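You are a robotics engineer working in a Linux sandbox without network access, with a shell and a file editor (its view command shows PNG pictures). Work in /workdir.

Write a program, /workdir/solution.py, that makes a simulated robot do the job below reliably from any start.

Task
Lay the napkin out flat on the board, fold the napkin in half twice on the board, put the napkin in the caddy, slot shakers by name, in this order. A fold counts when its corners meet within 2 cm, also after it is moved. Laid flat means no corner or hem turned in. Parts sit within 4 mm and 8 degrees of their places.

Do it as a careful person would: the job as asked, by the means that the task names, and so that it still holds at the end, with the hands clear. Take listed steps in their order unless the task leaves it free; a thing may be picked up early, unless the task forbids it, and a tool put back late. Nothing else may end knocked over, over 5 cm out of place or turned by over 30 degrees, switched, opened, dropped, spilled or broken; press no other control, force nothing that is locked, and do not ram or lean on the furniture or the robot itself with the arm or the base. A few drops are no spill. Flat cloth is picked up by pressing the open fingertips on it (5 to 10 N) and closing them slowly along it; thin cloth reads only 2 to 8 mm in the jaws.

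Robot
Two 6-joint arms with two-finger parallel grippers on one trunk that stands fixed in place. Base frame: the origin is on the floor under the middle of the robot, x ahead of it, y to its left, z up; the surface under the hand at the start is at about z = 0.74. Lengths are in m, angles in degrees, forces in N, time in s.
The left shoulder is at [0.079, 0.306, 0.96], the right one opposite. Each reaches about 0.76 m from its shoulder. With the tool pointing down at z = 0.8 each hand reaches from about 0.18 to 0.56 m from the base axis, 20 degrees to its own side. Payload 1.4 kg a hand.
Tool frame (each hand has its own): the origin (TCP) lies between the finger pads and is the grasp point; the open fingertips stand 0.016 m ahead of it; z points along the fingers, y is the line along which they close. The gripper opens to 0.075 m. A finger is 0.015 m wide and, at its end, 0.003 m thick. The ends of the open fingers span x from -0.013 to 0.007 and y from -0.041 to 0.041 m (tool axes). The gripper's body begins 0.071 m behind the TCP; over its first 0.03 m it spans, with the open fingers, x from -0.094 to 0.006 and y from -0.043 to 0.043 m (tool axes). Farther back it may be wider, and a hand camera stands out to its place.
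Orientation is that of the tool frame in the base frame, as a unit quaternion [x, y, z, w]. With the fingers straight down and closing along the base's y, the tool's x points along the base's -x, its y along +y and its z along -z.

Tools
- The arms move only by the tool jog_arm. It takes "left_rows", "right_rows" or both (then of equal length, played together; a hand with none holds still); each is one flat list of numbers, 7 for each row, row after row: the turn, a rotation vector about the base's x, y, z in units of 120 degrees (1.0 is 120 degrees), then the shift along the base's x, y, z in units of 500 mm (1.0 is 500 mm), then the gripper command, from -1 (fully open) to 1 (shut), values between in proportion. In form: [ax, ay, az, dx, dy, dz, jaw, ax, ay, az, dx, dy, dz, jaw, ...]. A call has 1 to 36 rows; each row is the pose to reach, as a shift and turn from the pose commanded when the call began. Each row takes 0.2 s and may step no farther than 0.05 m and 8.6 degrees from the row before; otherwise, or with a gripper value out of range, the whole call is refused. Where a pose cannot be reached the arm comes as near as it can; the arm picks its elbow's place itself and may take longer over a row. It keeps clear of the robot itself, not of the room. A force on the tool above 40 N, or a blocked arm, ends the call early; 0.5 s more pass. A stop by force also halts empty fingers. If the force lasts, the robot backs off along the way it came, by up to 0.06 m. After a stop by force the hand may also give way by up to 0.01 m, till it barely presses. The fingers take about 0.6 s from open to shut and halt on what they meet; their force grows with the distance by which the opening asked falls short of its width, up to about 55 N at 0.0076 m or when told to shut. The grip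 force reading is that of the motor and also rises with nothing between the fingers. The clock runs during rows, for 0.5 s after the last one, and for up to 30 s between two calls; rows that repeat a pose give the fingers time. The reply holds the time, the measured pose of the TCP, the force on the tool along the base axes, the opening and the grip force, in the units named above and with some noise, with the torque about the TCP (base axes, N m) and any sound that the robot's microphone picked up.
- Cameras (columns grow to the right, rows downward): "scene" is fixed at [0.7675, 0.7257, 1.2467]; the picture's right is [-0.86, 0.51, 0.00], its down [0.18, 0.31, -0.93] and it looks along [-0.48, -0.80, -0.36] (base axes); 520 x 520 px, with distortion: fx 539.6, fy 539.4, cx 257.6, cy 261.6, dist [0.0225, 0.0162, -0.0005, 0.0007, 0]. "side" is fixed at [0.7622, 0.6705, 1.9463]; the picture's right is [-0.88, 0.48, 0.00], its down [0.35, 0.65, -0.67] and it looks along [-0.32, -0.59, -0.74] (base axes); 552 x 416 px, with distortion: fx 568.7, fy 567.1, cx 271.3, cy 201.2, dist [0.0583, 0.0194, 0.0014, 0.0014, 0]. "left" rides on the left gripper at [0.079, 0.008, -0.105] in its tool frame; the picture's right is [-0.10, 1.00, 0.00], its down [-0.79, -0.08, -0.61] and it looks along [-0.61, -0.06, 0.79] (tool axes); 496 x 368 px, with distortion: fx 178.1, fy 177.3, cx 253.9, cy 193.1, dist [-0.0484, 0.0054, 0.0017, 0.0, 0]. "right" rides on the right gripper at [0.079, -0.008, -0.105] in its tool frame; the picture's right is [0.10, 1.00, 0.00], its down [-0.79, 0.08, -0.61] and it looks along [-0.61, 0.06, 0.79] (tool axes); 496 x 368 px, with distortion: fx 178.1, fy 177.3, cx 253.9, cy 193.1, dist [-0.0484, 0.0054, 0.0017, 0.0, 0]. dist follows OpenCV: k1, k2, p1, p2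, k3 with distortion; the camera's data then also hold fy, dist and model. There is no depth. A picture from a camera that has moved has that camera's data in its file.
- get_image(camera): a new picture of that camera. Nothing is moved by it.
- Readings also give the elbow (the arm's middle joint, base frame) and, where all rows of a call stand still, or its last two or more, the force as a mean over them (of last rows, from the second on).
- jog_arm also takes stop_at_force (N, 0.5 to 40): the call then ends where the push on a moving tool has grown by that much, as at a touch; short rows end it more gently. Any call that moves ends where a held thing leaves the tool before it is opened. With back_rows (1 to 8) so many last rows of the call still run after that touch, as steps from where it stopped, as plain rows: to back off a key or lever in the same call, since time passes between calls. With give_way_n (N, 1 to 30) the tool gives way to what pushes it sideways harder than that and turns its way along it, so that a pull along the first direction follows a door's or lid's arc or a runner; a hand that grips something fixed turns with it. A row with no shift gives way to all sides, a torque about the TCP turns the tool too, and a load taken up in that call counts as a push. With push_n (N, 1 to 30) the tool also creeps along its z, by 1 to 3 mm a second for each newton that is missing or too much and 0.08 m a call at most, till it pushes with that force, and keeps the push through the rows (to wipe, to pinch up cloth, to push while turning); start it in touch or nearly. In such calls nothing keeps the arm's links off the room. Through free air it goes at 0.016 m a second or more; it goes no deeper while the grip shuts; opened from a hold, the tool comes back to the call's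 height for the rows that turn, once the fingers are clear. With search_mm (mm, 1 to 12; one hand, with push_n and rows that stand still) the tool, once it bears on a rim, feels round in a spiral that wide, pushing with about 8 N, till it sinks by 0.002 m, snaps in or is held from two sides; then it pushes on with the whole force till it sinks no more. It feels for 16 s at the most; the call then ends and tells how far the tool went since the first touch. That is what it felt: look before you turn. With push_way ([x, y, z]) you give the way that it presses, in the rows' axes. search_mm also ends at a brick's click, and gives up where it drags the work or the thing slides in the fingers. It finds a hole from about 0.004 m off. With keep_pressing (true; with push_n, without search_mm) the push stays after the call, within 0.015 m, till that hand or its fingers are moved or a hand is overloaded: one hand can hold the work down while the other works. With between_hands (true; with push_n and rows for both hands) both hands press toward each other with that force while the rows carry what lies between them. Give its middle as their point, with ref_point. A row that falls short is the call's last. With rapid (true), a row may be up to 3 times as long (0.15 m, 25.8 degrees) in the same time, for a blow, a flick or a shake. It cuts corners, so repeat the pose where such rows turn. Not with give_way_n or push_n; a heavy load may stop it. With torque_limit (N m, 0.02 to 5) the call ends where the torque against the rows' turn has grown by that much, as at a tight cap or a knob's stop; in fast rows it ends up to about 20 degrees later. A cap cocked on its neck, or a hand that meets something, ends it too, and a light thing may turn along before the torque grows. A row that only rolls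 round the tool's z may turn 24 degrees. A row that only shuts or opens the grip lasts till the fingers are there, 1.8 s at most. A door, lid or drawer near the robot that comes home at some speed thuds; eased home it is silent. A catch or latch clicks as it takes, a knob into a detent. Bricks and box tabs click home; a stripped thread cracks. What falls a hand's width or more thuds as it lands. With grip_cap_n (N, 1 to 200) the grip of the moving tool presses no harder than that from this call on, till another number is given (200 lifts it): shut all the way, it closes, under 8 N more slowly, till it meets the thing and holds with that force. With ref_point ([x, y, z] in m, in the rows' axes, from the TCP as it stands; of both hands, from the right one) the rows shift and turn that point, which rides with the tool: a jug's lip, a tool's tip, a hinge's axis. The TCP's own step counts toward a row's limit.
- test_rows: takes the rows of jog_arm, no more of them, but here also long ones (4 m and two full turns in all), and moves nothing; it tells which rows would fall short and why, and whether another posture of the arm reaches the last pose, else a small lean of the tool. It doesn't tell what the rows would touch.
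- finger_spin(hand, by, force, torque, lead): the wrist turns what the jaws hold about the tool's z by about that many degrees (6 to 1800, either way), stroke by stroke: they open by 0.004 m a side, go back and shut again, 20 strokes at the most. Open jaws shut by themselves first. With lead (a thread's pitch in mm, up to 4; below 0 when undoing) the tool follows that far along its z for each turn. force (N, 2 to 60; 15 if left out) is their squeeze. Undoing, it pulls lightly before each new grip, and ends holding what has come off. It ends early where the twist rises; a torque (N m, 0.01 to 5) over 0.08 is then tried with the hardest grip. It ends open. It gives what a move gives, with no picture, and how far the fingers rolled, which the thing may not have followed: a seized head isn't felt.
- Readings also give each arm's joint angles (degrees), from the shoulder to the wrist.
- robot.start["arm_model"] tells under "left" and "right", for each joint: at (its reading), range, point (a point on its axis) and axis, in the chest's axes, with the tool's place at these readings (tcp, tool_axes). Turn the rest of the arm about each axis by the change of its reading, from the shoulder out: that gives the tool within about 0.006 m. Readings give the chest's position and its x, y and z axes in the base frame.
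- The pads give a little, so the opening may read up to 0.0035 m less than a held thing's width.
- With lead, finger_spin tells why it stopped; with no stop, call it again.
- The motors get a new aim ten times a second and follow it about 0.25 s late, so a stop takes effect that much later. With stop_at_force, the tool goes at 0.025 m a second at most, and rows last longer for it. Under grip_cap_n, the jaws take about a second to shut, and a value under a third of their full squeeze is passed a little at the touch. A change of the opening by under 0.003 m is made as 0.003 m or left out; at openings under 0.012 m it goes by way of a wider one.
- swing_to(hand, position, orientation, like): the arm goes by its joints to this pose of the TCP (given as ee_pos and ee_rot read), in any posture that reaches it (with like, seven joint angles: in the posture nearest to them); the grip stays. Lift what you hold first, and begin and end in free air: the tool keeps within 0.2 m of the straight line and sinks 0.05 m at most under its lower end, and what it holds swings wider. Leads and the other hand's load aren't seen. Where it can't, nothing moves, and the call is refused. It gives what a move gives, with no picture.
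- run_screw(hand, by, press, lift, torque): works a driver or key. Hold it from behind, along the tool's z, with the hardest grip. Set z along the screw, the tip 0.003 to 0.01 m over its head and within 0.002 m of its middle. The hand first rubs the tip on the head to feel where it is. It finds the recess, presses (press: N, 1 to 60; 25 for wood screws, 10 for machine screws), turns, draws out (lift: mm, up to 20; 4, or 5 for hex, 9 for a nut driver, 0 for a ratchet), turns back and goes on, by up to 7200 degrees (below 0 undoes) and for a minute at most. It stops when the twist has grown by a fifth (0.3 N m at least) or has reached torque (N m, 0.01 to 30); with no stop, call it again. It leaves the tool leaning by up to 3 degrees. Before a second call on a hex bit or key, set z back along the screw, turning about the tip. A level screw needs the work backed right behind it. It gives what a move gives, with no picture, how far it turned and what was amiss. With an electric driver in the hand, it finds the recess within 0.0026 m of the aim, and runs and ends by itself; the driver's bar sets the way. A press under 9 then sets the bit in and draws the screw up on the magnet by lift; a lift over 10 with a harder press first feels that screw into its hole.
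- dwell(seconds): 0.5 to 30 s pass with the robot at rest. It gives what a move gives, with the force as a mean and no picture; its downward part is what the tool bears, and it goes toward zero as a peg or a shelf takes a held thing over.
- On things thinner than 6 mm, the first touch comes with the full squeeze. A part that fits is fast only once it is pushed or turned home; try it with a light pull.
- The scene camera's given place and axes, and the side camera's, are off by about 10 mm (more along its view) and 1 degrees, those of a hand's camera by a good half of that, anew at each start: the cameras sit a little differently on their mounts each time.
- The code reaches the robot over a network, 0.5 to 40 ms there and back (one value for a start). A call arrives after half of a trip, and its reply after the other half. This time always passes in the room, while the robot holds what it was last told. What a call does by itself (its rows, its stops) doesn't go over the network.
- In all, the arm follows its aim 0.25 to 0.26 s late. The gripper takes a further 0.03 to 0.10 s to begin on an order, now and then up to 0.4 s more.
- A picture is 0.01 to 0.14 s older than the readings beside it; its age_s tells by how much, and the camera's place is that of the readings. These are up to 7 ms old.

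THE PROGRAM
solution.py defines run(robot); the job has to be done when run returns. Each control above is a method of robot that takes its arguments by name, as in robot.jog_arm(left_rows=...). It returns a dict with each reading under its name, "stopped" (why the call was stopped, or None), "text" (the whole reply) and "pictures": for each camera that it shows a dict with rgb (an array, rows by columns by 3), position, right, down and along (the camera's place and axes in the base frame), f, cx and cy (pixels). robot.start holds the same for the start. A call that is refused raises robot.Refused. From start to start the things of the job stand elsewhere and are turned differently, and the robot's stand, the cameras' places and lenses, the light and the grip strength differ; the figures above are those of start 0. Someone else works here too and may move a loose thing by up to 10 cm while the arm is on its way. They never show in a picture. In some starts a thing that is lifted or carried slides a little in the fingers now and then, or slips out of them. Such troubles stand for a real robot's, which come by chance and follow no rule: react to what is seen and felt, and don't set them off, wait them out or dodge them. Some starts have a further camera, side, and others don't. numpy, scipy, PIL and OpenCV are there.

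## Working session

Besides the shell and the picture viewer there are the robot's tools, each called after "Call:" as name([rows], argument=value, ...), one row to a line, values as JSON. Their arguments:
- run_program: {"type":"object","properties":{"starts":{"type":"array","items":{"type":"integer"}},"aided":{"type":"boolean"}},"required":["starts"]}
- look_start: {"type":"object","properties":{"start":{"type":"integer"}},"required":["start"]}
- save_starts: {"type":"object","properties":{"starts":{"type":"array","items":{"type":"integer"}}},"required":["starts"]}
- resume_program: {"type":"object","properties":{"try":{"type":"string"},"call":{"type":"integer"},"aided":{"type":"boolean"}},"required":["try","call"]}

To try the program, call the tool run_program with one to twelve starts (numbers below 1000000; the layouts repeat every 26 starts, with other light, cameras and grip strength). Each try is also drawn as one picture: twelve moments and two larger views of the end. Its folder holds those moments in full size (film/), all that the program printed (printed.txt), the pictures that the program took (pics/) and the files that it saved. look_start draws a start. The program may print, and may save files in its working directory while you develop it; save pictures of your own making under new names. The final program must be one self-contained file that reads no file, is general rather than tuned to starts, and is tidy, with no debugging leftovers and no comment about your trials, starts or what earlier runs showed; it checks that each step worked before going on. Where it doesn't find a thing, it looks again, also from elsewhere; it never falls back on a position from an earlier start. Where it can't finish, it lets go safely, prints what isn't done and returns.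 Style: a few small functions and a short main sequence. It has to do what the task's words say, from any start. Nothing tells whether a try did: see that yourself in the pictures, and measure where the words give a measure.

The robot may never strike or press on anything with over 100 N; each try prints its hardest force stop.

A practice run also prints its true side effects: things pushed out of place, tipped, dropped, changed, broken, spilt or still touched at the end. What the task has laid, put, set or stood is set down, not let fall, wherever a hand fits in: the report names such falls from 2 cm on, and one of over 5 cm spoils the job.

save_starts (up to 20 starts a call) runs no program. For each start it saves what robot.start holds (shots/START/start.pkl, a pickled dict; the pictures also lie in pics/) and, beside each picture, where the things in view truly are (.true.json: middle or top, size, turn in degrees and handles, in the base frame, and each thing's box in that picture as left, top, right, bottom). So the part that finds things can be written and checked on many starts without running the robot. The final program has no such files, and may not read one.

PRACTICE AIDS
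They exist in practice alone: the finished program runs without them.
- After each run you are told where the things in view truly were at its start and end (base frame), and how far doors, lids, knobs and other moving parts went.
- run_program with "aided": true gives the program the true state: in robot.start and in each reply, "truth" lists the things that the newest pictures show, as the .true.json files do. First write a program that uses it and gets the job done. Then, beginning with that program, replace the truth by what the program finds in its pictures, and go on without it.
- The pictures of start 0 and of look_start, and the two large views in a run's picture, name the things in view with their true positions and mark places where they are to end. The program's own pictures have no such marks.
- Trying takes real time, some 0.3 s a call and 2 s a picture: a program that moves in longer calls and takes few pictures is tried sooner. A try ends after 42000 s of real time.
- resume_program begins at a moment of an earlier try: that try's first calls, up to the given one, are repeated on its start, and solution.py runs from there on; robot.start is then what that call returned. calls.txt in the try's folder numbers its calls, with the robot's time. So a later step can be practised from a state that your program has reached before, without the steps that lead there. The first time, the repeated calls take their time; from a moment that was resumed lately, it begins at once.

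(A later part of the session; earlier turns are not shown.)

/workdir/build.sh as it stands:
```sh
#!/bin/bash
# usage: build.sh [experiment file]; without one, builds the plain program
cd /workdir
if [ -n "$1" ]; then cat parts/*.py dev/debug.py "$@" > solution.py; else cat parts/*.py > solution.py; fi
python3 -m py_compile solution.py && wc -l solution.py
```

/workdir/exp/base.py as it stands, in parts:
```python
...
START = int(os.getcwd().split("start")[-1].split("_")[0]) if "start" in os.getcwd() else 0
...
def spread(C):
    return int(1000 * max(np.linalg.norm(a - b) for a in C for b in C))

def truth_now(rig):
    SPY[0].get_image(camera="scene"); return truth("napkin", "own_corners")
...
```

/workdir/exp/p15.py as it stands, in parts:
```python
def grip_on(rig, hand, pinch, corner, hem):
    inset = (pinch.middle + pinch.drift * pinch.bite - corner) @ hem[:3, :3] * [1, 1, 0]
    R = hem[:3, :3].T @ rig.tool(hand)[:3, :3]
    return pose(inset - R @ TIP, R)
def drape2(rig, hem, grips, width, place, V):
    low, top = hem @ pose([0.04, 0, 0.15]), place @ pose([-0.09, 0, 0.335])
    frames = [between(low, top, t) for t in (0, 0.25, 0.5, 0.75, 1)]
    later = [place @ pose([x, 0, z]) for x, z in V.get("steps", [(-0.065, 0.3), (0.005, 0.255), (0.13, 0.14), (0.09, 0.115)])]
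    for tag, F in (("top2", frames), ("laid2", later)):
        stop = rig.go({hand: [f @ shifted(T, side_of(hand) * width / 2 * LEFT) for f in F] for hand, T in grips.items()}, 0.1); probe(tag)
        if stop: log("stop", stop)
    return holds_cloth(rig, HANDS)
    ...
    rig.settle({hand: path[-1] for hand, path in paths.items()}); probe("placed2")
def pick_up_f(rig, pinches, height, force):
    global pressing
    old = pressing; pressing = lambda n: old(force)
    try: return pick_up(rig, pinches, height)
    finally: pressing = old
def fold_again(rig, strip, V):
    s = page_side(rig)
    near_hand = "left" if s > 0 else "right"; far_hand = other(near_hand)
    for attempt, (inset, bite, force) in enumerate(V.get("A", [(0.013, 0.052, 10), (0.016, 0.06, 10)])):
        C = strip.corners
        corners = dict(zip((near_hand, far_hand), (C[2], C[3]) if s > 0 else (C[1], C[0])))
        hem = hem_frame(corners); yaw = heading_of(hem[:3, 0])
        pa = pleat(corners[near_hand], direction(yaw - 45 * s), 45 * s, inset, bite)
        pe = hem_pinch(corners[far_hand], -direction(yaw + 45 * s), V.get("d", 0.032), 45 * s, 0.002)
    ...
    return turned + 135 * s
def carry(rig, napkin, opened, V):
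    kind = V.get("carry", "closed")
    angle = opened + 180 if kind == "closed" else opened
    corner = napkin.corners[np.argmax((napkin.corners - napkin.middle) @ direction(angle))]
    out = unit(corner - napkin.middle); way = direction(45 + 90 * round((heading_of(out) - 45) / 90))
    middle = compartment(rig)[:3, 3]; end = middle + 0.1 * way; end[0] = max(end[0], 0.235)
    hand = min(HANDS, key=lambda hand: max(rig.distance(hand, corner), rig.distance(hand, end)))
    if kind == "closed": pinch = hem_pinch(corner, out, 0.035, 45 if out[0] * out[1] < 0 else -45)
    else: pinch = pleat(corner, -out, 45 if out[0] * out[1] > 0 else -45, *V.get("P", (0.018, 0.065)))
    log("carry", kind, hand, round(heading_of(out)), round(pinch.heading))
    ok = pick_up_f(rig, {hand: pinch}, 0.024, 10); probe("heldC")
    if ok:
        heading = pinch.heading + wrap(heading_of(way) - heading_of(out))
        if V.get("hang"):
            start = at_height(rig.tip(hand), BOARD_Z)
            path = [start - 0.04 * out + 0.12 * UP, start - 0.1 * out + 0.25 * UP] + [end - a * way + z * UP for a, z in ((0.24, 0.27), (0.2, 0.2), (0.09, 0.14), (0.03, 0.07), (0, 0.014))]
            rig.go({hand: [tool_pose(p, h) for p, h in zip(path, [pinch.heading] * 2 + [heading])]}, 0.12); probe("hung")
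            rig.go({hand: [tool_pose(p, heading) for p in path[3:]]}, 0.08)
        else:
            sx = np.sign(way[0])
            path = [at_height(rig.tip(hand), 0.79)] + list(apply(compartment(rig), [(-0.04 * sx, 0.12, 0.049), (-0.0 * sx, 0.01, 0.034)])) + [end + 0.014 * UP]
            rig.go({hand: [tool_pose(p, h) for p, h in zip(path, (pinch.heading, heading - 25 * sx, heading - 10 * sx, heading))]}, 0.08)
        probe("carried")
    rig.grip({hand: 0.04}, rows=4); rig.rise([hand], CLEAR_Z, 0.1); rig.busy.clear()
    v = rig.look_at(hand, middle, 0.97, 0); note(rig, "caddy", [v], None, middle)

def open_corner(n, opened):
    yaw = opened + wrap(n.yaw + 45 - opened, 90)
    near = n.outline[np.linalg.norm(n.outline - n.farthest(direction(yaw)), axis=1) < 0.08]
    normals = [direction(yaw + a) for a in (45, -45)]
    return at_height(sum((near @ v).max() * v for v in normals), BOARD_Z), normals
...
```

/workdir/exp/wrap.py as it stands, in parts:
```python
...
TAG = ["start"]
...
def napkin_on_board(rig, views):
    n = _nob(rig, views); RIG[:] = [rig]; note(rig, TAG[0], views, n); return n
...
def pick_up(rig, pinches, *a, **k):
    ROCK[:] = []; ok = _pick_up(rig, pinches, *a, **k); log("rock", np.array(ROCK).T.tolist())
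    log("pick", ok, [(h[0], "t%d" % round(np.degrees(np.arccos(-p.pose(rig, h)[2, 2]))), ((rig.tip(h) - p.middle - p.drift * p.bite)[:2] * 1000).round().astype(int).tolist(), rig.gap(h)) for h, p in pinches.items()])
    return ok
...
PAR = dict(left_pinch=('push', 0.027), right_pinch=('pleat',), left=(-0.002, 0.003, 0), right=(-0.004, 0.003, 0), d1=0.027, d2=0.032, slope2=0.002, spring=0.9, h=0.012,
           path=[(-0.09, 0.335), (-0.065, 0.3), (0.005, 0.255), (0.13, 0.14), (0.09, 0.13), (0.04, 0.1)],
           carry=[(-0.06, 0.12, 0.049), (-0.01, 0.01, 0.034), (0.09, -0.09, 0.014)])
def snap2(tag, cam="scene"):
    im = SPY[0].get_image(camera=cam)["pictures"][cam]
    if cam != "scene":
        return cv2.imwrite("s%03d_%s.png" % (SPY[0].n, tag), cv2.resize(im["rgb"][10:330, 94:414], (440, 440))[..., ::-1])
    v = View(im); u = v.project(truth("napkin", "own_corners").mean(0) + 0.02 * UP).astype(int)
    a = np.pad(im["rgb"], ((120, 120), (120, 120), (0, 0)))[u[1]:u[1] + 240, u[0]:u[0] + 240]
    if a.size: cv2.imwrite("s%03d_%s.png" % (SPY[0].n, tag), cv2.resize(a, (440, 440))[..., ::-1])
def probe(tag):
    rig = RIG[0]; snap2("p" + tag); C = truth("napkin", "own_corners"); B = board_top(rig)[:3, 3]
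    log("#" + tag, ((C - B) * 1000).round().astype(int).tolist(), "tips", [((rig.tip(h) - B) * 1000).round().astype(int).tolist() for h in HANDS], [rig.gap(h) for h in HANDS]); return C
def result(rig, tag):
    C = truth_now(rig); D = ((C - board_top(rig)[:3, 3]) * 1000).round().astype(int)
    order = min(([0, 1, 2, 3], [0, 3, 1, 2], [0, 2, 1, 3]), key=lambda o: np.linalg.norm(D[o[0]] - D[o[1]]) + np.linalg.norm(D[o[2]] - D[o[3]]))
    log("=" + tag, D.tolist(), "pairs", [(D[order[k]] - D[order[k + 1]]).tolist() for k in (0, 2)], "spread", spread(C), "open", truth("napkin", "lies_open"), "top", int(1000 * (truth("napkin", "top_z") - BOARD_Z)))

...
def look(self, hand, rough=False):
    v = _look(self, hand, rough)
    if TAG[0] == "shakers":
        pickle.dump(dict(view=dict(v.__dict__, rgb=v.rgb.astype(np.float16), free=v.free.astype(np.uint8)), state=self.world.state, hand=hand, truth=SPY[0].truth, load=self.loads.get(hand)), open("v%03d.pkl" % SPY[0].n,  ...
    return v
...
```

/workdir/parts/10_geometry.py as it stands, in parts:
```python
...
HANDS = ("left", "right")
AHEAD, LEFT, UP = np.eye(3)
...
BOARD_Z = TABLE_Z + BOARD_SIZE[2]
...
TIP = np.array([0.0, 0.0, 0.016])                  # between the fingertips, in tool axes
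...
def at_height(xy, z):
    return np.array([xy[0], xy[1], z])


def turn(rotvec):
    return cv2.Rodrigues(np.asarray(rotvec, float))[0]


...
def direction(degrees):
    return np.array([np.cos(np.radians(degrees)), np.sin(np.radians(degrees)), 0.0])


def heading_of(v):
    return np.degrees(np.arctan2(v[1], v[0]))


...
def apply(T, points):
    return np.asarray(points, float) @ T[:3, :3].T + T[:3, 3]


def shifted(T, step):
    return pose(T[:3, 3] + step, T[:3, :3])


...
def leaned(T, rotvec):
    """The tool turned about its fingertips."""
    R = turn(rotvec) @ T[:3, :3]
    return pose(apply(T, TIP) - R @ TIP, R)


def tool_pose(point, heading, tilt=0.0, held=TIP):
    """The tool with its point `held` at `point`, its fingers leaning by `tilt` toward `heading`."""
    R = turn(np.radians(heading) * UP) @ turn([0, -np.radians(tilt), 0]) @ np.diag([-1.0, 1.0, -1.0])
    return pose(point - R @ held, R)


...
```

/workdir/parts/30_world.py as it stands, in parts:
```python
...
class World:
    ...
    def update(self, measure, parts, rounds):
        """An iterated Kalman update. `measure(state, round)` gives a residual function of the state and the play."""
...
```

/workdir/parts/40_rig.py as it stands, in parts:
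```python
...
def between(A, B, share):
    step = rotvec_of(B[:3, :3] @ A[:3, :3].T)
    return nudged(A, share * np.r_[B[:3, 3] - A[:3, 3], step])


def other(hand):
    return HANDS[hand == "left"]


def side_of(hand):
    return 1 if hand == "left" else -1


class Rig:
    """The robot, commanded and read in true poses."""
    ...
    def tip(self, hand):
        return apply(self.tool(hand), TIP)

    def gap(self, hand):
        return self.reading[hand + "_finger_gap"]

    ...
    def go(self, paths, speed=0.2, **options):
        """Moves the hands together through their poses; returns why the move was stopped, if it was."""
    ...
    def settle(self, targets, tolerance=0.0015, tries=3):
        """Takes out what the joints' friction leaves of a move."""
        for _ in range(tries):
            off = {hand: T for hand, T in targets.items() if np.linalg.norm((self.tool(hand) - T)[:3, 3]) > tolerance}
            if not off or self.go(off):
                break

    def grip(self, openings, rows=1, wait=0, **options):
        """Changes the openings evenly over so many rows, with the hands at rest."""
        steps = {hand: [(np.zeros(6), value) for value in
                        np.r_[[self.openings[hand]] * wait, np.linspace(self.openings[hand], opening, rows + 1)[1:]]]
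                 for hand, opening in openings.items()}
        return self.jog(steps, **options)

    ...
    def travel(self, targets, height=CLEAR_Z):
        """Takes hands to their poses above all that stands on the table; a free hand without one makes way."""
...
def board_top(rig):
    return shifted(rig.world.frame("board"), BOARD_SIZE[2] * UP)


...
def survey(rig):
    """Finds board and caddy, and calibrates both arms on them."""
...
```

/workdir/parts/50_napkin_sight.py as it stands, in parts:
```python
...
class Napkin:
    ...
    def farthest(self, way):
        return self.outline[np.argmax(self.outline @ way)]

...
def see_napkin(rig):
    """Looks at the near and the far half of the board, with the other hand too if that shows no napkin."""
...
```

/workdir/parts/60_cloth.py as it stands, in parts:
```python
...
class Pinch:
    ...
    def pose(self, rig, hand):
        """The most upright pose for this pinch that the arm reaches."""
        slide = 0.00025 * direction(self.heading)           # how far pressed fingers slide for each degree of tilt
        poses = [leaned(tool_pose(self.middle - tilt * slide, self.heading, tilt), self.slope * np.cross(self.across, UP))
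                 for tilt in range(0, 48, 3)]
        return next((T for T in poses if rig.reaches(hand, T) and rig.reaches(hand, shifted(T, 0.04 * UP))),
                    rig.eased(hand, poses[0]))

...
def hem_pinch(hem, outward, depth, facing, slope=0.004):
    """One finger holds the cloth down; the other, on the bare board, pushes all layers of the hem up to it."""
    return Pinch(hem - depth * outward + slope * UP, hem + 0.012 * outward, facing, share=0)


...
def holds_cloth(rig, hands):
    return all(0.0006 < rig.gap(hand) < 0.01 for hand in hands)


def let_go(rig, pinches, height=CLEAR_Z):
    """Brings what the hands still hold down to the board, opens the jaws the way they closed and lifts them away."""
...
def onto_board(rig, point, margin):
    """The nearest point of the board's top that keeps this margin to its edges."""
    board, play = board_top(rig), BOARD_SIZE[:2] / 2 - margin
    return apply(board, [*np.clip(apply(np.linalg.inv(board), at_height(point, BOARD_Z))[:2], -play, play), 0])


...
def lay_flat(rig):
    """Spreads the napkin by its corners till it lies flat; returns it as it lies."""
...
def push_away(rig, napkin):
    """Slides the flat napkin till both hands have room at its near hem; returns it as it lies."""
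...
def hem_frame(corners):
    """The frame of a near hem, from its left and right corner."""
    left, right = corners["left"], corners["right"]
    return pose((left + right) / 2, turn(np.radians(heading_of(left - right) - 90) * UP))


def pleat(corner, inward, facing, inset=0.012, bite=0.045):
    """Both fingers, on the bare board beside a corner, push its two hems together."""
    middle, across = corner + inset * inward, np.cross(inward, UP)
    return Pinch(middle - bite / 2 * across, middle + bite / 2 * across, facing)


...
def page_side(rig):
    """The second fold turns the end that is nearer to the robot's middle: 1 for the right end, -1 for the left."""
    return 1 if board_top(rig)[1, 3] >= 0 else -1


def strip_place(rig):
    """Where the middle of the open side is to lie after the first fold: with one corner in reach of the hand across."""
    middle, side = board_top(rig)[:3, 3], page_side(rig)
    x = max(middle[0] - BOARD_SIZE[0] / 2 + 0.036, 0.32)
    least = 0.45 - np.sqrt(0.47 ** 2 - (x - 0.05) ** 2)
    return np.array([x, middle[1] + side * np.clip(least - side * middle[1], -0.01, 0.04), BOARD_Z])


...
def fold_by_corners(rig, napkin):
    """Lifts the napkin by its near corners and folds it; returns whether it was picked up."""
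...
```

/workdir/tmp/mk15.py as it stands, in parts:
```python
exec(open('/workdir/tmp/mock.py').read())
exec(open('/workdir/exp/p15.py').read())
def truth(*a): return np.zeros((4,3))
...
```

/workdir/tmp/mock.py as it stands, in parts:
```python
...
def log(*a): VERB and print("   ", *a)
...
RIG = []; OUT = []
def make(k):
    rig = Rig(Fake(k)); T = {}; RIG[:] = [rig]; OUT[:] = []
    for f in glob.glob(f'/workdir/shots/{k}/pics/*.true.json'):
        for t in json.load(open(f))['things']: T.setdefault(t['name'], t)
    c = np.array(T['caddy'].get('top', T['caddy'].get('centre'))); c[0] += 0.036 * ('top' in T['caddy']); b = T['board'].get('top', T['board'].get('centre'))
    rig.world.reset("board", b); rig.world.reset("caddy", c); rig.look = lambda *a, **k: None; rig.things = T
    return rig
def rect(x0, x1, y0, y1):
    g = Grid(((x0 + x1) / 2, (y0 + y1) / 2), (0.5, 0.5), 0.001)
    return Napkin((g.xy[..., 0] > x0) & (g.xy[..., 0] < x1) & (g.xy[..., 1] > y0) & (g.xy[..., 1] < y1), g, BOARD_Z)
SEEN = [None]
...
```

View /workdir/tmp/m.png

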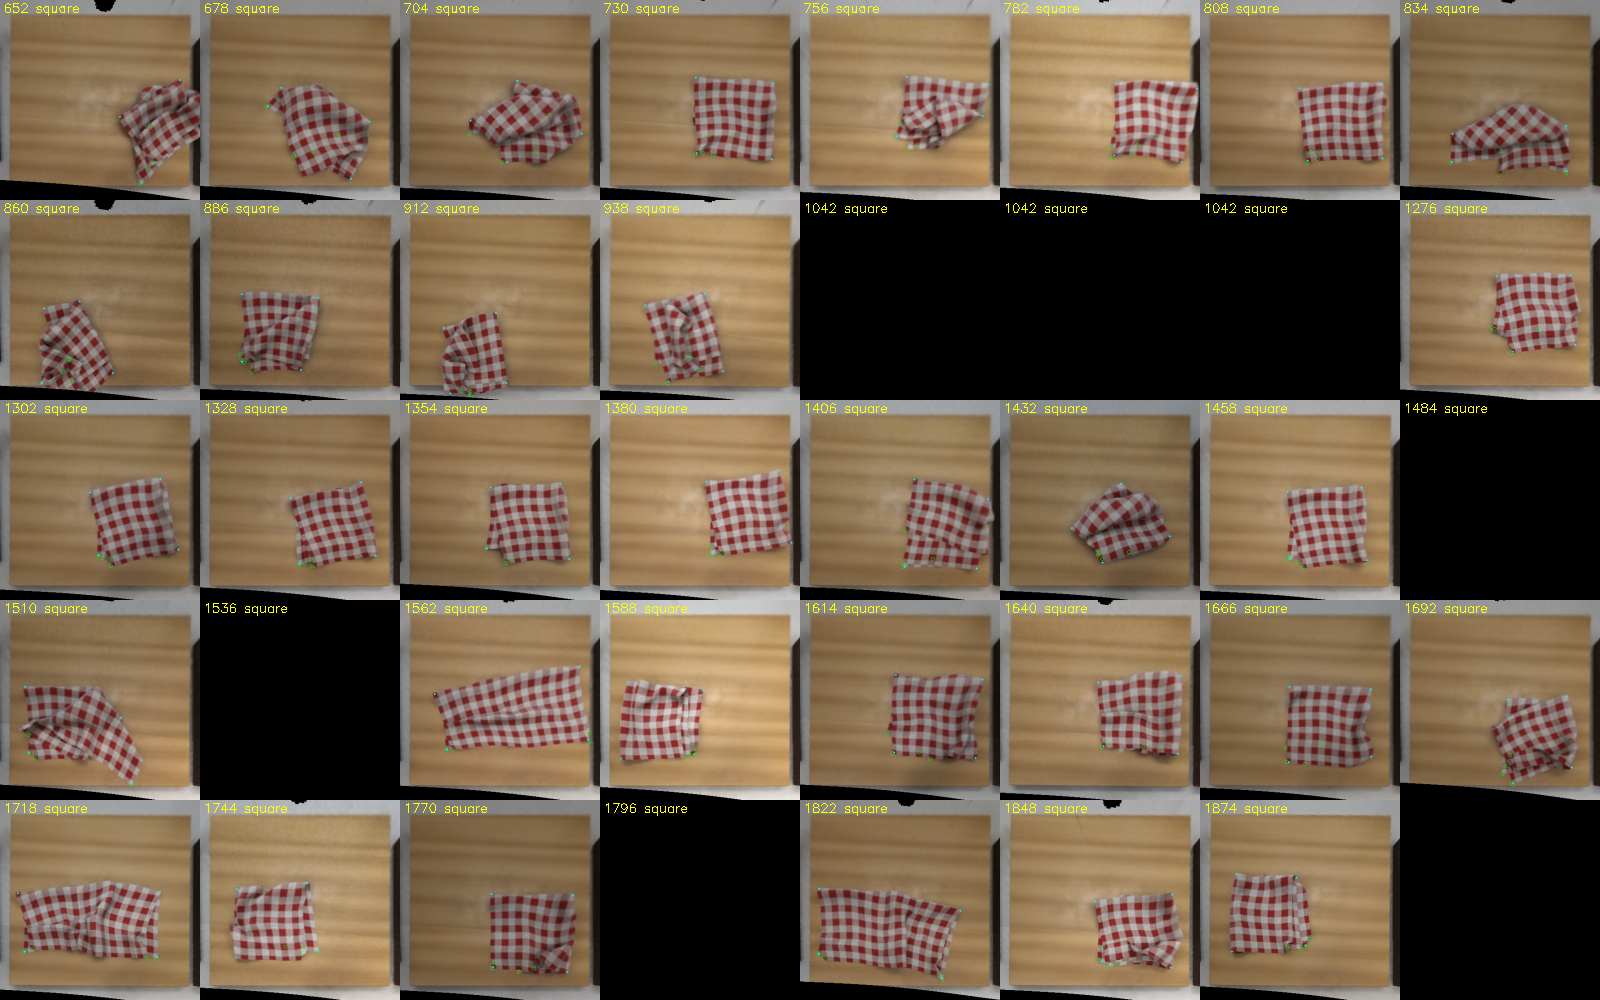

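```bash
cd /workdir; for r in 099 100 101; do d=$(ls -d runs/${r}_*); echo $d; grep -E "clock|\] V" $d/log.txt; ls -l --time-style=full-iso $d | awk '{print $7,$9}' | sort | sed -n '2p;$p'; done; ls runs/101*/ ; python3 - <<'E'
import cv2,glob,numpy as np
rows=[]
for r in ('099','100','101'):
    d=glob.glob('/workdir/runs/%s_*'%r)[0]
    rows.append(np.hstack([cv2.resize(cv2.imread(sorted(glob.glob(d+'/s*_%s.png'%p))[-1]),(270,270)) for p in ('pheld','ptop','pdown','popen','pswept','end')]))
cv2.imwrite('/workdir/tmp/m.png',np.vstack(rows))
E
```

```text
runs/099_start1042
[0 0s] clock 23:59:14
[0 0s] V {'d': 0.038}
[29 158s] clock 00:03:44
00:00:00.000000000 calls.txt
23:49:51.937992628 printed.txt
runs/100_start1042
[0 0s] clock 00:04:16
[0 0s] V {'d': 0.03, 'slope': 0}
[30 159s] clock 00:08:39
00:00:00.000000000 calls.txt
00:08:55.681113599 film
runs/101_start1042
[0 0s] clock 00:09:13
[0 0s] V {'d': 0.022, 'slope': 0.004}
[29 158s] clock 00:13:13
00:00:00.000000000 calls.txt
00:13:29.657123612 film
calls.pkl
calls.txt
film
film.png
log.txt
pics
printed.txt
s007_held.png
s008_pheld.png
s010_top.png
s011_ptop.png
s016_down.png
s017_pdown.png
s019_open.png
s020_popen.png
s022_half.png
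s023_phalf.png
s025_swept.png
s026_pswept.png
s028_end.png
solution.py
```

View /workdir/tmp/m.png

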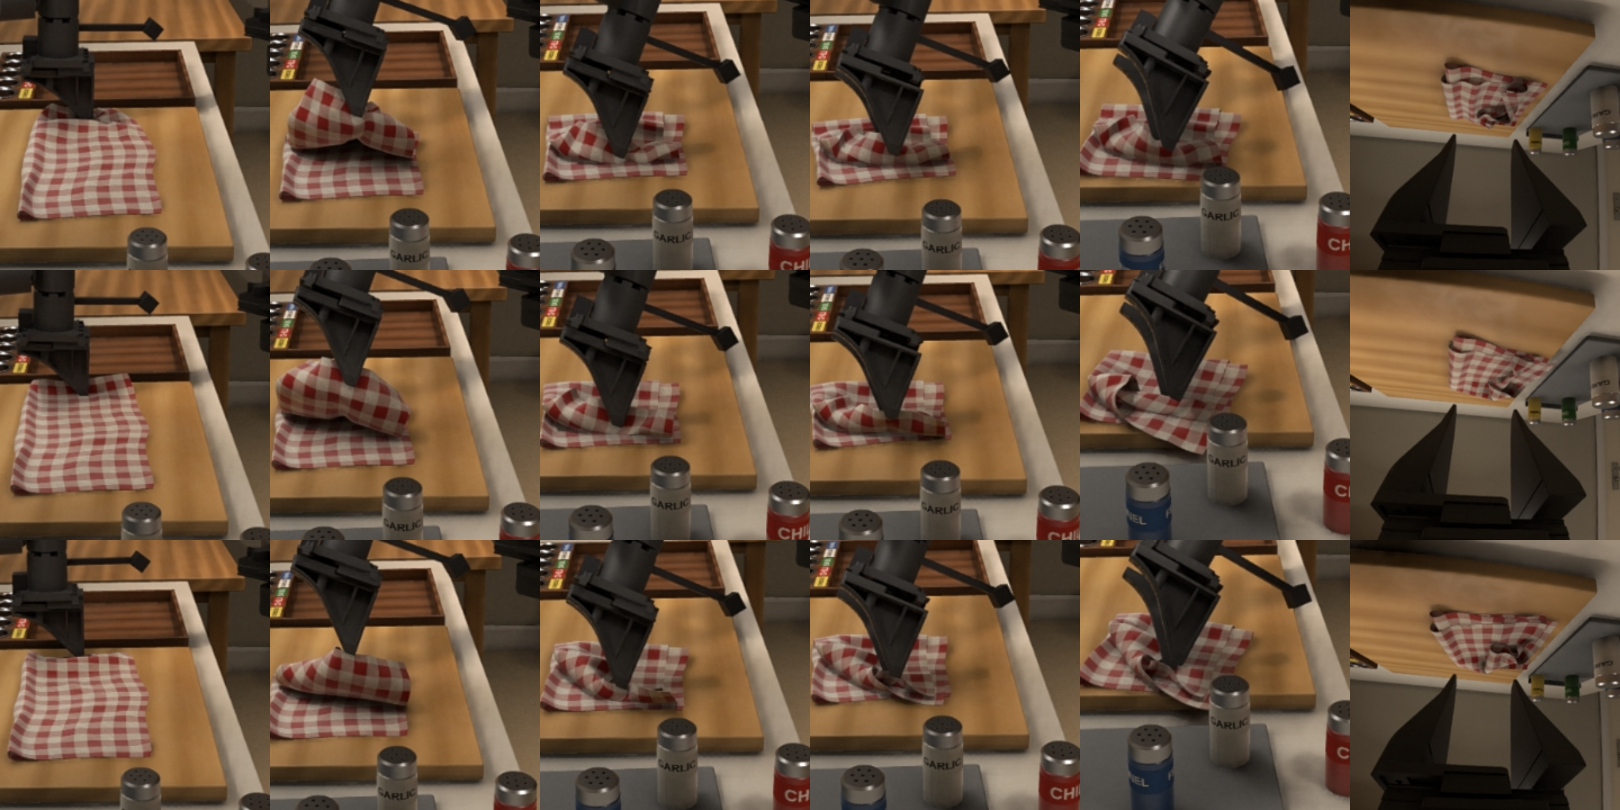

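```bash
cd /workdir; python3 - <<'E'
src=open('exp/p15.py').read()
head=src[:src.index('def drape2')]
carry=src[src.index('def pick_up_f'):src.index('def fold_again')]+src[src.index('def carry'):src.index('def tap')]
carry=carry.replace('''    else: pinch = pleat(corner, -out, 45 if out[0] * out[1] > 0 else -45, *V.get("P", (0.018, 0.065)))''','''    else:
        corner = open_corner(napkin, opened)[0]; pinch = hem_pinch(corner - 0.006 * out, out, 0.04, 45 if out[0] * out[1] < 0 else -45)''')
new='''
BASE = [(-0.065, 0, 0.3), (0.005, 0, 0.255), (0.07, 0, 0.195), (0.13, 0, 0.14)]
LANDINGS = dict(base={}, Ahigh=dict(roll=20), Ehigh=dict(roll=-20), fast=dict(speed=0.24), toA=dict(side=-0.05), toE=dict(side=0.05), tight=dict(sep=0.012), slack=dict(sep=-0.02),
                drag=dict(steps=[(-0.09, 0, 0.28), (-0.04, 0, 0.245), (0.06, 0, 0.235), (0.14, 0, 0.16)]), plunge=dict(steps=[(-0.04, 0, 0.3), (-0.02, 0, 0.25), (0.0, 0, 0.2), (0.13, 0, 0.14)]),
                Afront=dict(yaw=-25), Efront=dict(yaw=25), Ehigh2=dict(roll=-35))
def hands_at(rig, grips, sep, frames, speed=0.1):
    stop = rig.go({hand: [f @ shifted(T, side_of(hand) * sep / 2 * LEFT) for f in frames] for hand, T in grips.items()}, speed)
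    if stop: log("stop", stop)
def landing(rig, grips, sep, place, s, L, name):
    steps = [(-0.09, 0, 0.335)] + L.get("steps", BASE)
    frames = [place @ pose(np.add(p, [0, s * L.get("side", 0) * w2, 0]), turn(np.radians([s * L.get("roll", 0) * w, 0, s * L.get("yaw", 0) * w]))) for p, w, w2 in zip(steps, (1, 1, 1, 0.7, 0), (1, 1, 0.5, 0, 0))]
    sep += L.get("sep", 0); pair = (2, 1) if s > 0 else (3, 0)
    hands_at(rig, grips, sep, frames[:1], 0.15); rig.grip({h: 0.0 for h in HANDS}, rows=2)
    C = truth_now(rig); hang = (C[pair[0]] - C[pair[1]]) * [1, s, 1]
    hands_at(rig, grips, sep, frames[1:], L.get("speed", 0.1))
    C = truth_now(rig); off = (C[pair[0]] - C[pair[1]]) * [1, s, 1]
    if name in ("base", "Ehigh", "Ahigh"): snap2("l" + name)
    log("LAND", name, (off * 1000).round().astype(int).tolist(), "hang", (hang * 1000).round().astype(int).tolist(), "at", ((C[pair[1]] - place[:3, 3]) * [1000, 1000 * s, 1000]).round().astype(int).tolist(), "sep", int(1000 * np.linalg.norm(rig.tip("left") - rig.tip("right"))))
def lay2(rig, grips, sep, place, s, V):
    a = "left" if s > 0 else "right"; yaw = heading_of(place[:3, 0])
    for steps in ([(0.06, 0.095), (0.03, 0.07)], [(0.012, 0.035), (0, 0.014)]):
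        seen = napkin_on_board(rig, [rig.look(hand) for hand in HANDS])
        below = {hand: seen.farthest(direction(yaw + 135 * side_of(hand))) for hand in HANDS}
        hem = hem_frame(below)[:3, :3]; corner, normals = open_corner(seen, yaw + 135 * s)
        log("below", [((c - board_top(rig)[:3, 3])[:2] * 1000).round().tolist() for c in list(below.values()) + [corner]], "wished", ((place - board_top(rig))[:2, 3] * 1000).round())
        hands_at(rig, grips, sep, [pose(corner, hem) @ pose([x + 0.002, -s * (sep / 2 + 0.004), z]) for x, z in steps], 0.06)
    rig.settle({hand: pose(corner, hem) @ shifted(T, [0.002, side_of(hand) * sep / 2 - s * (sep / 2 + 0.004), 0.014]) for hand, T in grips.items()}); probe("placed2")
def fold_again(rig, strip, V):
    s = page_side(rig)
    near_hand = "left" if s > 0 else "right"; far_hand = other(near_hand)
    for attempt, (inset, bite) in enumerate([(0.02, 0.064), (0.022, 0.068)] if V.get("comp") else [(0.014, 0.054), (0.017, 0.06)]):
        C = strip.corners
        corners = dict(zip((near_hand, far_hand), (C[2], C[3]) if s > 0 else (C[1], C[0])))
        hem = hem_frame(corners); yaw = heading_of(hem[:3, 0])
        pa = pleat(corners[near_hand], direction(yaw - 45 * s), 45 * s, inset, bite)
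        pe = hem_pinch(corners[far_hand], -direction(yaw + 45 * s), V.get("d", 0.032), 45 * s, 0.002)
        pinches = {near_hand: pa, far_hand: pe}
        ok = pick_up(rig, {near_hand: pa}, 0.014); probe("heldA")
        if ok and 0.0018 <= rig.gap(near_hand) < 0.005:
            T = leaned(tool_pose(at_height(pa.middle, BOARD_Z + 0.01), pa.heading), np.cross(direction(-25 * s), UP) * np.radians(V.get("lean", 30)))
            rig.go({near_hand: T}, 0.1)
            rig.openings[far_hand] = pe.bite; rig.travel({far_hand: shifted(pe.pose(rig, far_hand), 0.07 * UP)})
            seen = napkin_on_board(rig, [rig.look(far_hand)])
            E = seen.farthest(-direction(yaw + 45 * s)) if seen else corners[far_hand]; log("E moved", ((E - corners[far_hand]) * 1000).round())
            if np.linalg.norm(E - corners[far_hand]) < 0.045:
                corners[far_hand] = E; pe = pinches[far_hand] = hem_pinch(E, -direction(yaw + 45 * s), V.get("d", 0.032), 45 * s, 0.002)
            if pick_up(rig, {far_hand: pe}, 0.012): break
        let_go(rig, pinches); TAG[0] = "strip"; strip = see_napkin(rig); result(rig, "again"); TAG[0] = "fold2"
    else: return None
    probe("heldE")
    hem = hem_frame(corners) @ pose([0, 0, 0], turn(np.radians(yaw - heading_of(hem_frame(corners)[:3, 0])) * UP))
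    grips = {hand: grip_on(rig, hand, pinch, corners[hand], hem) for hand, pinch in pinches.items()}
    R = hem[:3, :3].T @ tool_pose(np.zeros(3), pe.heading)[:3, :3]
    grips[far_hand] = pose(apply(grips[far_hand], TIP) - R @ TIP, R)
    sep = V.get("width", 0.156)
    middle = onto_board(rig, np.array([0.41, 0, BOARD_Z]), 0.145)
    place = pose(middle - 0.055 * AHEAD)
    low, top = hem @ pose([0.04, 0, 0.15]), place @ pose([-0.09, 0, 0.335])
    hands_at(rig, grips, sep, [between(low, top, t) for t in (0, 0.25, 0.5, 0.75, 1)]); probe("top2")
    for name in V["land"] + ["base"]:
        if holds_cloth(rig, HANDS): landing(rig, grips, sep, place, s, LANDINGS[name], name)
    if holds_cloth(rig, HANDS):
        hands_at(rig, grips, sep, [place @ pose([0.09, 0, 0.115])]); lay2(rig, grips, sep, place, s, V)
    let_go(rig, pinches)
    return 135 * s
'''
tail='''
L1, L2 = ["Ahigh", "Ehigh", "fast", "toA", "toE", "tight", "base"], ["drag", "plunge", "Afront", "Efront", "Ehigh2", "slack", "base"]
VARIANTS = {2602: dict(land=L1, hang=1), 2628: dict(land=L2), 2654: dict(land=L1, comp=1), 2680: dict(land=L2, comp=1, hang=1), 2706: dict(land=L1, comp=1, hang=1), 2732: dict(land=L2, comp=1),
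            2145: dict(land=L1, hang=1), 2171: dict(land=L2, comp=1, carry="open"), 2118: dict(land=L2, carry="open"), 2144: dict(land=L1, comp=1, hang=1), 1983: dict(land=L1, comp=1, carry="open"), 2009: dict(land=L2, hang=1)}
def experiment(robot):
    V = VARIANTS[START]; PAR.update(left=(0.002, 0.011, 0), right=(-0.005, -0.002, 0)); log("V", {k: v for k, v in V.items() if k != "land"}); CAP[0] = 200
    rig = Rig(robot); survey(rig); RIG[:] = [rig]
    if V.get("comp"): PAR.update(dict(left=(0.006, 0.018, 0), right=(0.001, 0.004, 0)) if page_side(rig) > 0 else dict(left=(0.012, 0.008, 0), right=(-0.003, -0.008, 0)))
    n = lay_flat(rig); log("FLAT"); CAP[0] = 420
    while not fold_by_corners(rig, push_away(rig, n)): n = lay_flat(rig)
    TAG[0] = "strip"; n = see_napkin(rig); result(rig, "strip")
    TAG[0] = "fold2"; opened = fold_again(rig, n, V); TAG[0] = "square"; n = see_napkin(rig); result(rig, "square")
    if opened is not None and spread(truth("napkin", "own_corners")) < 70:
        carry(rig, n, opened, V); result(rig, "caddy")
'''
open('exp/p16.py','w').write(head+carry+new+tail)
E
./build.sh exp/base.py exp/wrap.py exp/p16.py; cat tmp/mk15.py; sed -n 1,60p tmp/mock.py
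```

```text
1647 solution.py
exec(open('/workdir/tmp/mock.py').read())
exec(open('/workdir/exp/p15.py').read())
def truth(*a): return np.zeros((4,3))
def note(*a): pass
TAG=[0]
_d=drape2
def drape2(rig, hem, grips, width, place, V):
    c=apply(place,[0.055,0,0]); SEEN[0]=rect(c[0]-0.078,c[0]+0.078,c[1]-0.078,c[1]+0.078); return _d(rig, hem, grips, width, place, V)
for k in map(int, sys.argv[2:]):
    rig = make(k); V = eval("dict(%s)" % sys.argv[1]); B = board_top(rig)[:3, 3]
    p = strip_place(rig)
    strip = rect(p[0], p[0] + 0.15, p[1] - 0.158, p[1] + 0.158)
    SEEN[0]=strip; o=fold_again(rig, strip, V); [gather(rig, SEEN[0], o, g) for g in (T(0.03),T1(0.02,0.03),N(0.02,0.02,0.01))]; print(k, B[:2], p[:2], "%.0fs" % rig.robot.t, *OUT)
"""Ideal kinematic stand-in for the robot: catches errors and tells leans and misses."""
import glob, pickle, json, sys, os, time
for f in sorted(glob.glob('/workdir/parts/*.py')): exec(open(f).read())
np.set_printoptions(suppress=True, linewidth=200, precision=3)
def log(*a): VERB and print("   ", *a)
VERB = 0
def probe(tag):
    r = RIG[0]; OUT.append("%s[%s]" % (tag, " ".join("%s%d" % (h[0], round(np.degrees(np.arccos(min(1, -r.tool(h)[2, 2]))))) + ("!%d" % (1000 * r.robot.miss[h]) if r.robot.miss[h] > 0.002 else "") for h in HANDS)))
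    r.robot.miss = dict.fromkeys(HANDS, 0)
def snap2(*a): pass
def rocked(*a): pass
class Fake:
    def __init__(s, k):
        s.start = pickle.load(open(f'/workdir/shots/{k}/start.pkl', 'rb')); s.r = dict(s.start); s.miss = dict.fromkeys(HANDS, 0); s.t = 0
        s.arms = {h: Arm(s.start["arm_model"][h], s.start["chest position"]) for h in HANDS}
    def jog_arm(s, **kw):
        s.r = dict(s.r, stopped=None, text="")
        for h in HANDS:
            if h + "_rows" in kw:
                rows = np.reshape(kw[h + "_rows"], (-1, 7)); assert len(rows) <= 36; A = pose(s.r[h + "_ee_pos"], Rotation.from_quat(s.r[h + "_ee_rot"]).as_matrix()); n = len(rows)
                for row in rows[::-3][::-1]:
                    T = nudged(A, np.r_[row[3:6] * 0.5, np.radians(row[:3] * 120)]); q, m = s.arms[h].solve(T); s.miss[h] = max(s.miss[h], m)
                if "push_n" in kw: T[2, 3] -= apply(T, TIP)[2] - BOARD_Z
                s.r[h + "_ee_pos"], s.r[h + "_ee_rot"] = T[:3, 3], Rotation.from_matrix(T[:3, :3]).as_quat()
                s.r[h + "_joint angles"] = np.insert(np.degrees(q), 2, 0); s.r[h + "_finger_gap"] = max((1 - row[6]) / 2 * 0.075, 0.003)
        s.t += 0.2 * n + 0.5
        return s.r
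    def test_rows(s, **kw): return dict(text="every row is in reach")
RIG = []; OUT = []
def make(k):
    rig = Rig(Fake(k)); T = {}; RIG[:] = [rig]; OUT[:] = []
    for f in glob.glob(f'/workdir/shots/{k}/pics/*.true.json'):
        for t in json.load(open(f))['things']: T.setdefault(t['name'], t)
    c = np.array(T['caddy'].get('top', T['caddy'].get('centre'))); c[0] += 0.036 * ('top' in T['caddy']); b = T['board'].get('top', T['board'].get('centre'))
    rig.world.reset("board", b); rig.world.reset("caddy", c); rig.look = lambda *a, **k: None; rig.things = T
    return rig
def rect(x0, x1, y0, y1):
    g = Grid(((x0 + x1) / 2, (y0 + y1) / 2), (0.5, 0.5), 0.001)
    return Napkin((g.xy[..., 0] > x0) & (g.xy[..., 0] < x1) & (g.xy[..., 1] > y0) & (g.xy[..., 1] < y1), g, BOARD_Z)
SEEN = [None]
def napkin_on_board(rig, views): return SEEN[0]
```

```bash
cd /workdir; cat > tmp/mk16.py <<'E'
exec(open('/workdir/tmp/mock.py').read())
exec(open('/workdir/exp/p16.py').read())
def truth(*a): return np.zeros((4,3))
def truth_now(*a): probe(""); return np.zeros((4,3))
def note(*a): pass
TAG=[0]
_d=lay2
def lay2(rig, grips, sep, place, s, V):
    c=apply(place,[0.055,0,0]); SEEN[0]=rect(c[0]-0.078,c[0]+0.078,c[1]-0.078,c[1]+0.078); return _d(rig, grips, sep, place, s, V)
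for k in map(int, sys.argv[2:]):
    rig = make(k); V = eval("dict(%s)" % sys.argv[1]); B = board_top(rig)[:3, 3]
    p = strip_place(rig)
    strip = rect(p[0], p[0] + 0.15, p[1] - 0.158, p[1] + 0.158)
    SEEN[0]=strip; o=fold_again(rig, strip, V); carry(rig, SEEN[0], o, V); print(k, B[:2], p[:2], "%.0fs" % rig.robot.t, *OUT)
E
python3 tmp/mk16.py 'land=L1,hang=1' 2 13 12; python3 tmp/mk16.py 'land=L2,carry="open",comp=1' 2 13 7
```

```text
2 [0.515 0.082] [0.361 0.098] 123s heldA[l0 r0] heldE[l30 r9] top2[l39 r21] [l33 r25] [l37 r24] [l52 r28] [l37 r24] [l39 r21] [l37 r24] [l39 r21] [l37 r24] [l41 r24] [l37 r24] [l39 r21] [l37 r24] [l39 r21] [l37 r24] [l39 r21] [l37 r24] placed2[l30 r0] heldC[l0 r19] hung[l0 r6] carried[l0 r0]
13 [ 0.44 -0.26] [ 0.32 -0.25] 125s heldA[l0 r0] heldE[l21 r30] top2[l30 r46] [l28 r32] [l33 r28] [l34 r49!323] [l33 r28!226] [l30 r46] [l33 r28] [l24 r45] [l33 r28] [l36 r42] [l33 r28] [l27 r45] [l33 r28] [l30 r46] [l33 r28] [l30 r46] [l33 r28] placed2[l3 r30] heldC[l0 r5] hung[l0 r24] carried[l0 r3]
12 [ 0.509 -0.205] [ 0.355 -0.195] 125s heldA[l0 r0] heldE[l18 r30] top2[l27 r40] [l28 r31] [l36 r31] [l33 r63] [l36 r31] [l27 r40] [l36 r31] [l24 r40] [l36 r31] [l33 r40] [l36 r31] [l27 r42] [l36 r31] [l27 r40] [l36 r31] [l27 r40] [l36 r31] placed2[l3 r30] heldC[l0 r27] hung[l0 r24] carried[l0 r6]
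2 [0.515 0.082] [0.361 0.098] 123s heldA[l0 r0] heldE[l30 r9] top2[l39 r21] [l39 r21] [l40 r27] [l39 r21] [l39 r24] [l39 r21] [l39 r24] [l34 r27] [l39 r24] [l63 r36] [l39 r24] [l40 r21] [l39 r24] [l39 r21] [l39 r24] [l39 r21] [l39 r24] placed2[l30 r0] heldC[l0 r13] carried[l0 r0]
13 [ 0.44 -0.26] [ 0.32 -0.25] 123s heldA[l0 r0] heldE[l21 r30] top2[l30 r44] [l30 r44] [l36 r28] [l30 r44] [l33 r28] [l0!202 r35] [l33!167 r28] [l36 r30!173] [l33 r28!105] [l37 r63!363] [l33 r28!302] [l30 r46] [l36 r28] [l30 r44] [l33 r28] [l30 r44] [l33 r28] placed2[l3 r30] heldC[l0 r4] carried[l0 r0]
7 [ 0.409 -0.005] [ 0.32  -0.045] 121s heldA[l0 r0] heldE[l3 r30] top2[l21 r38] [l21 r38] [l15 r35] [l21 r38] [l9 r34] [l18 r40] [l9 r34] [l21 r30] [l9 r34] [l36 r63] [l9 r34] [l21 r38] [l12 r34] [l21 r38] [l9 r34] [l21 r38] [l9 r34] placed2[l0 r30] heldC[l0 r4] carried[l0 r0]
```

```bash
cd /workdir; python3 - <<'E'
s=open('exp/p16.py').read()
s=s.replace('VARIANTS = {2602','L3 = ["fast", "toA", "tight", "drag", "plunge", "Ahigh", "base"]\nVARIANTS = {2602').replace('2145: dict(land=L1','2145: dict(land=L3').replace('2171: dict(land=L2','2171: dict(land=L3').replace('2118: dict(land=L2','2118: dict(land=L3').replace('2144: dict(land=L1','2144: dict(land=L3')
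open('exp/p16.py','w').write(s)
E
./build.sh exp/base.py exp/wrap.py exp/p16.py
```

```text
1648 solution.py
```

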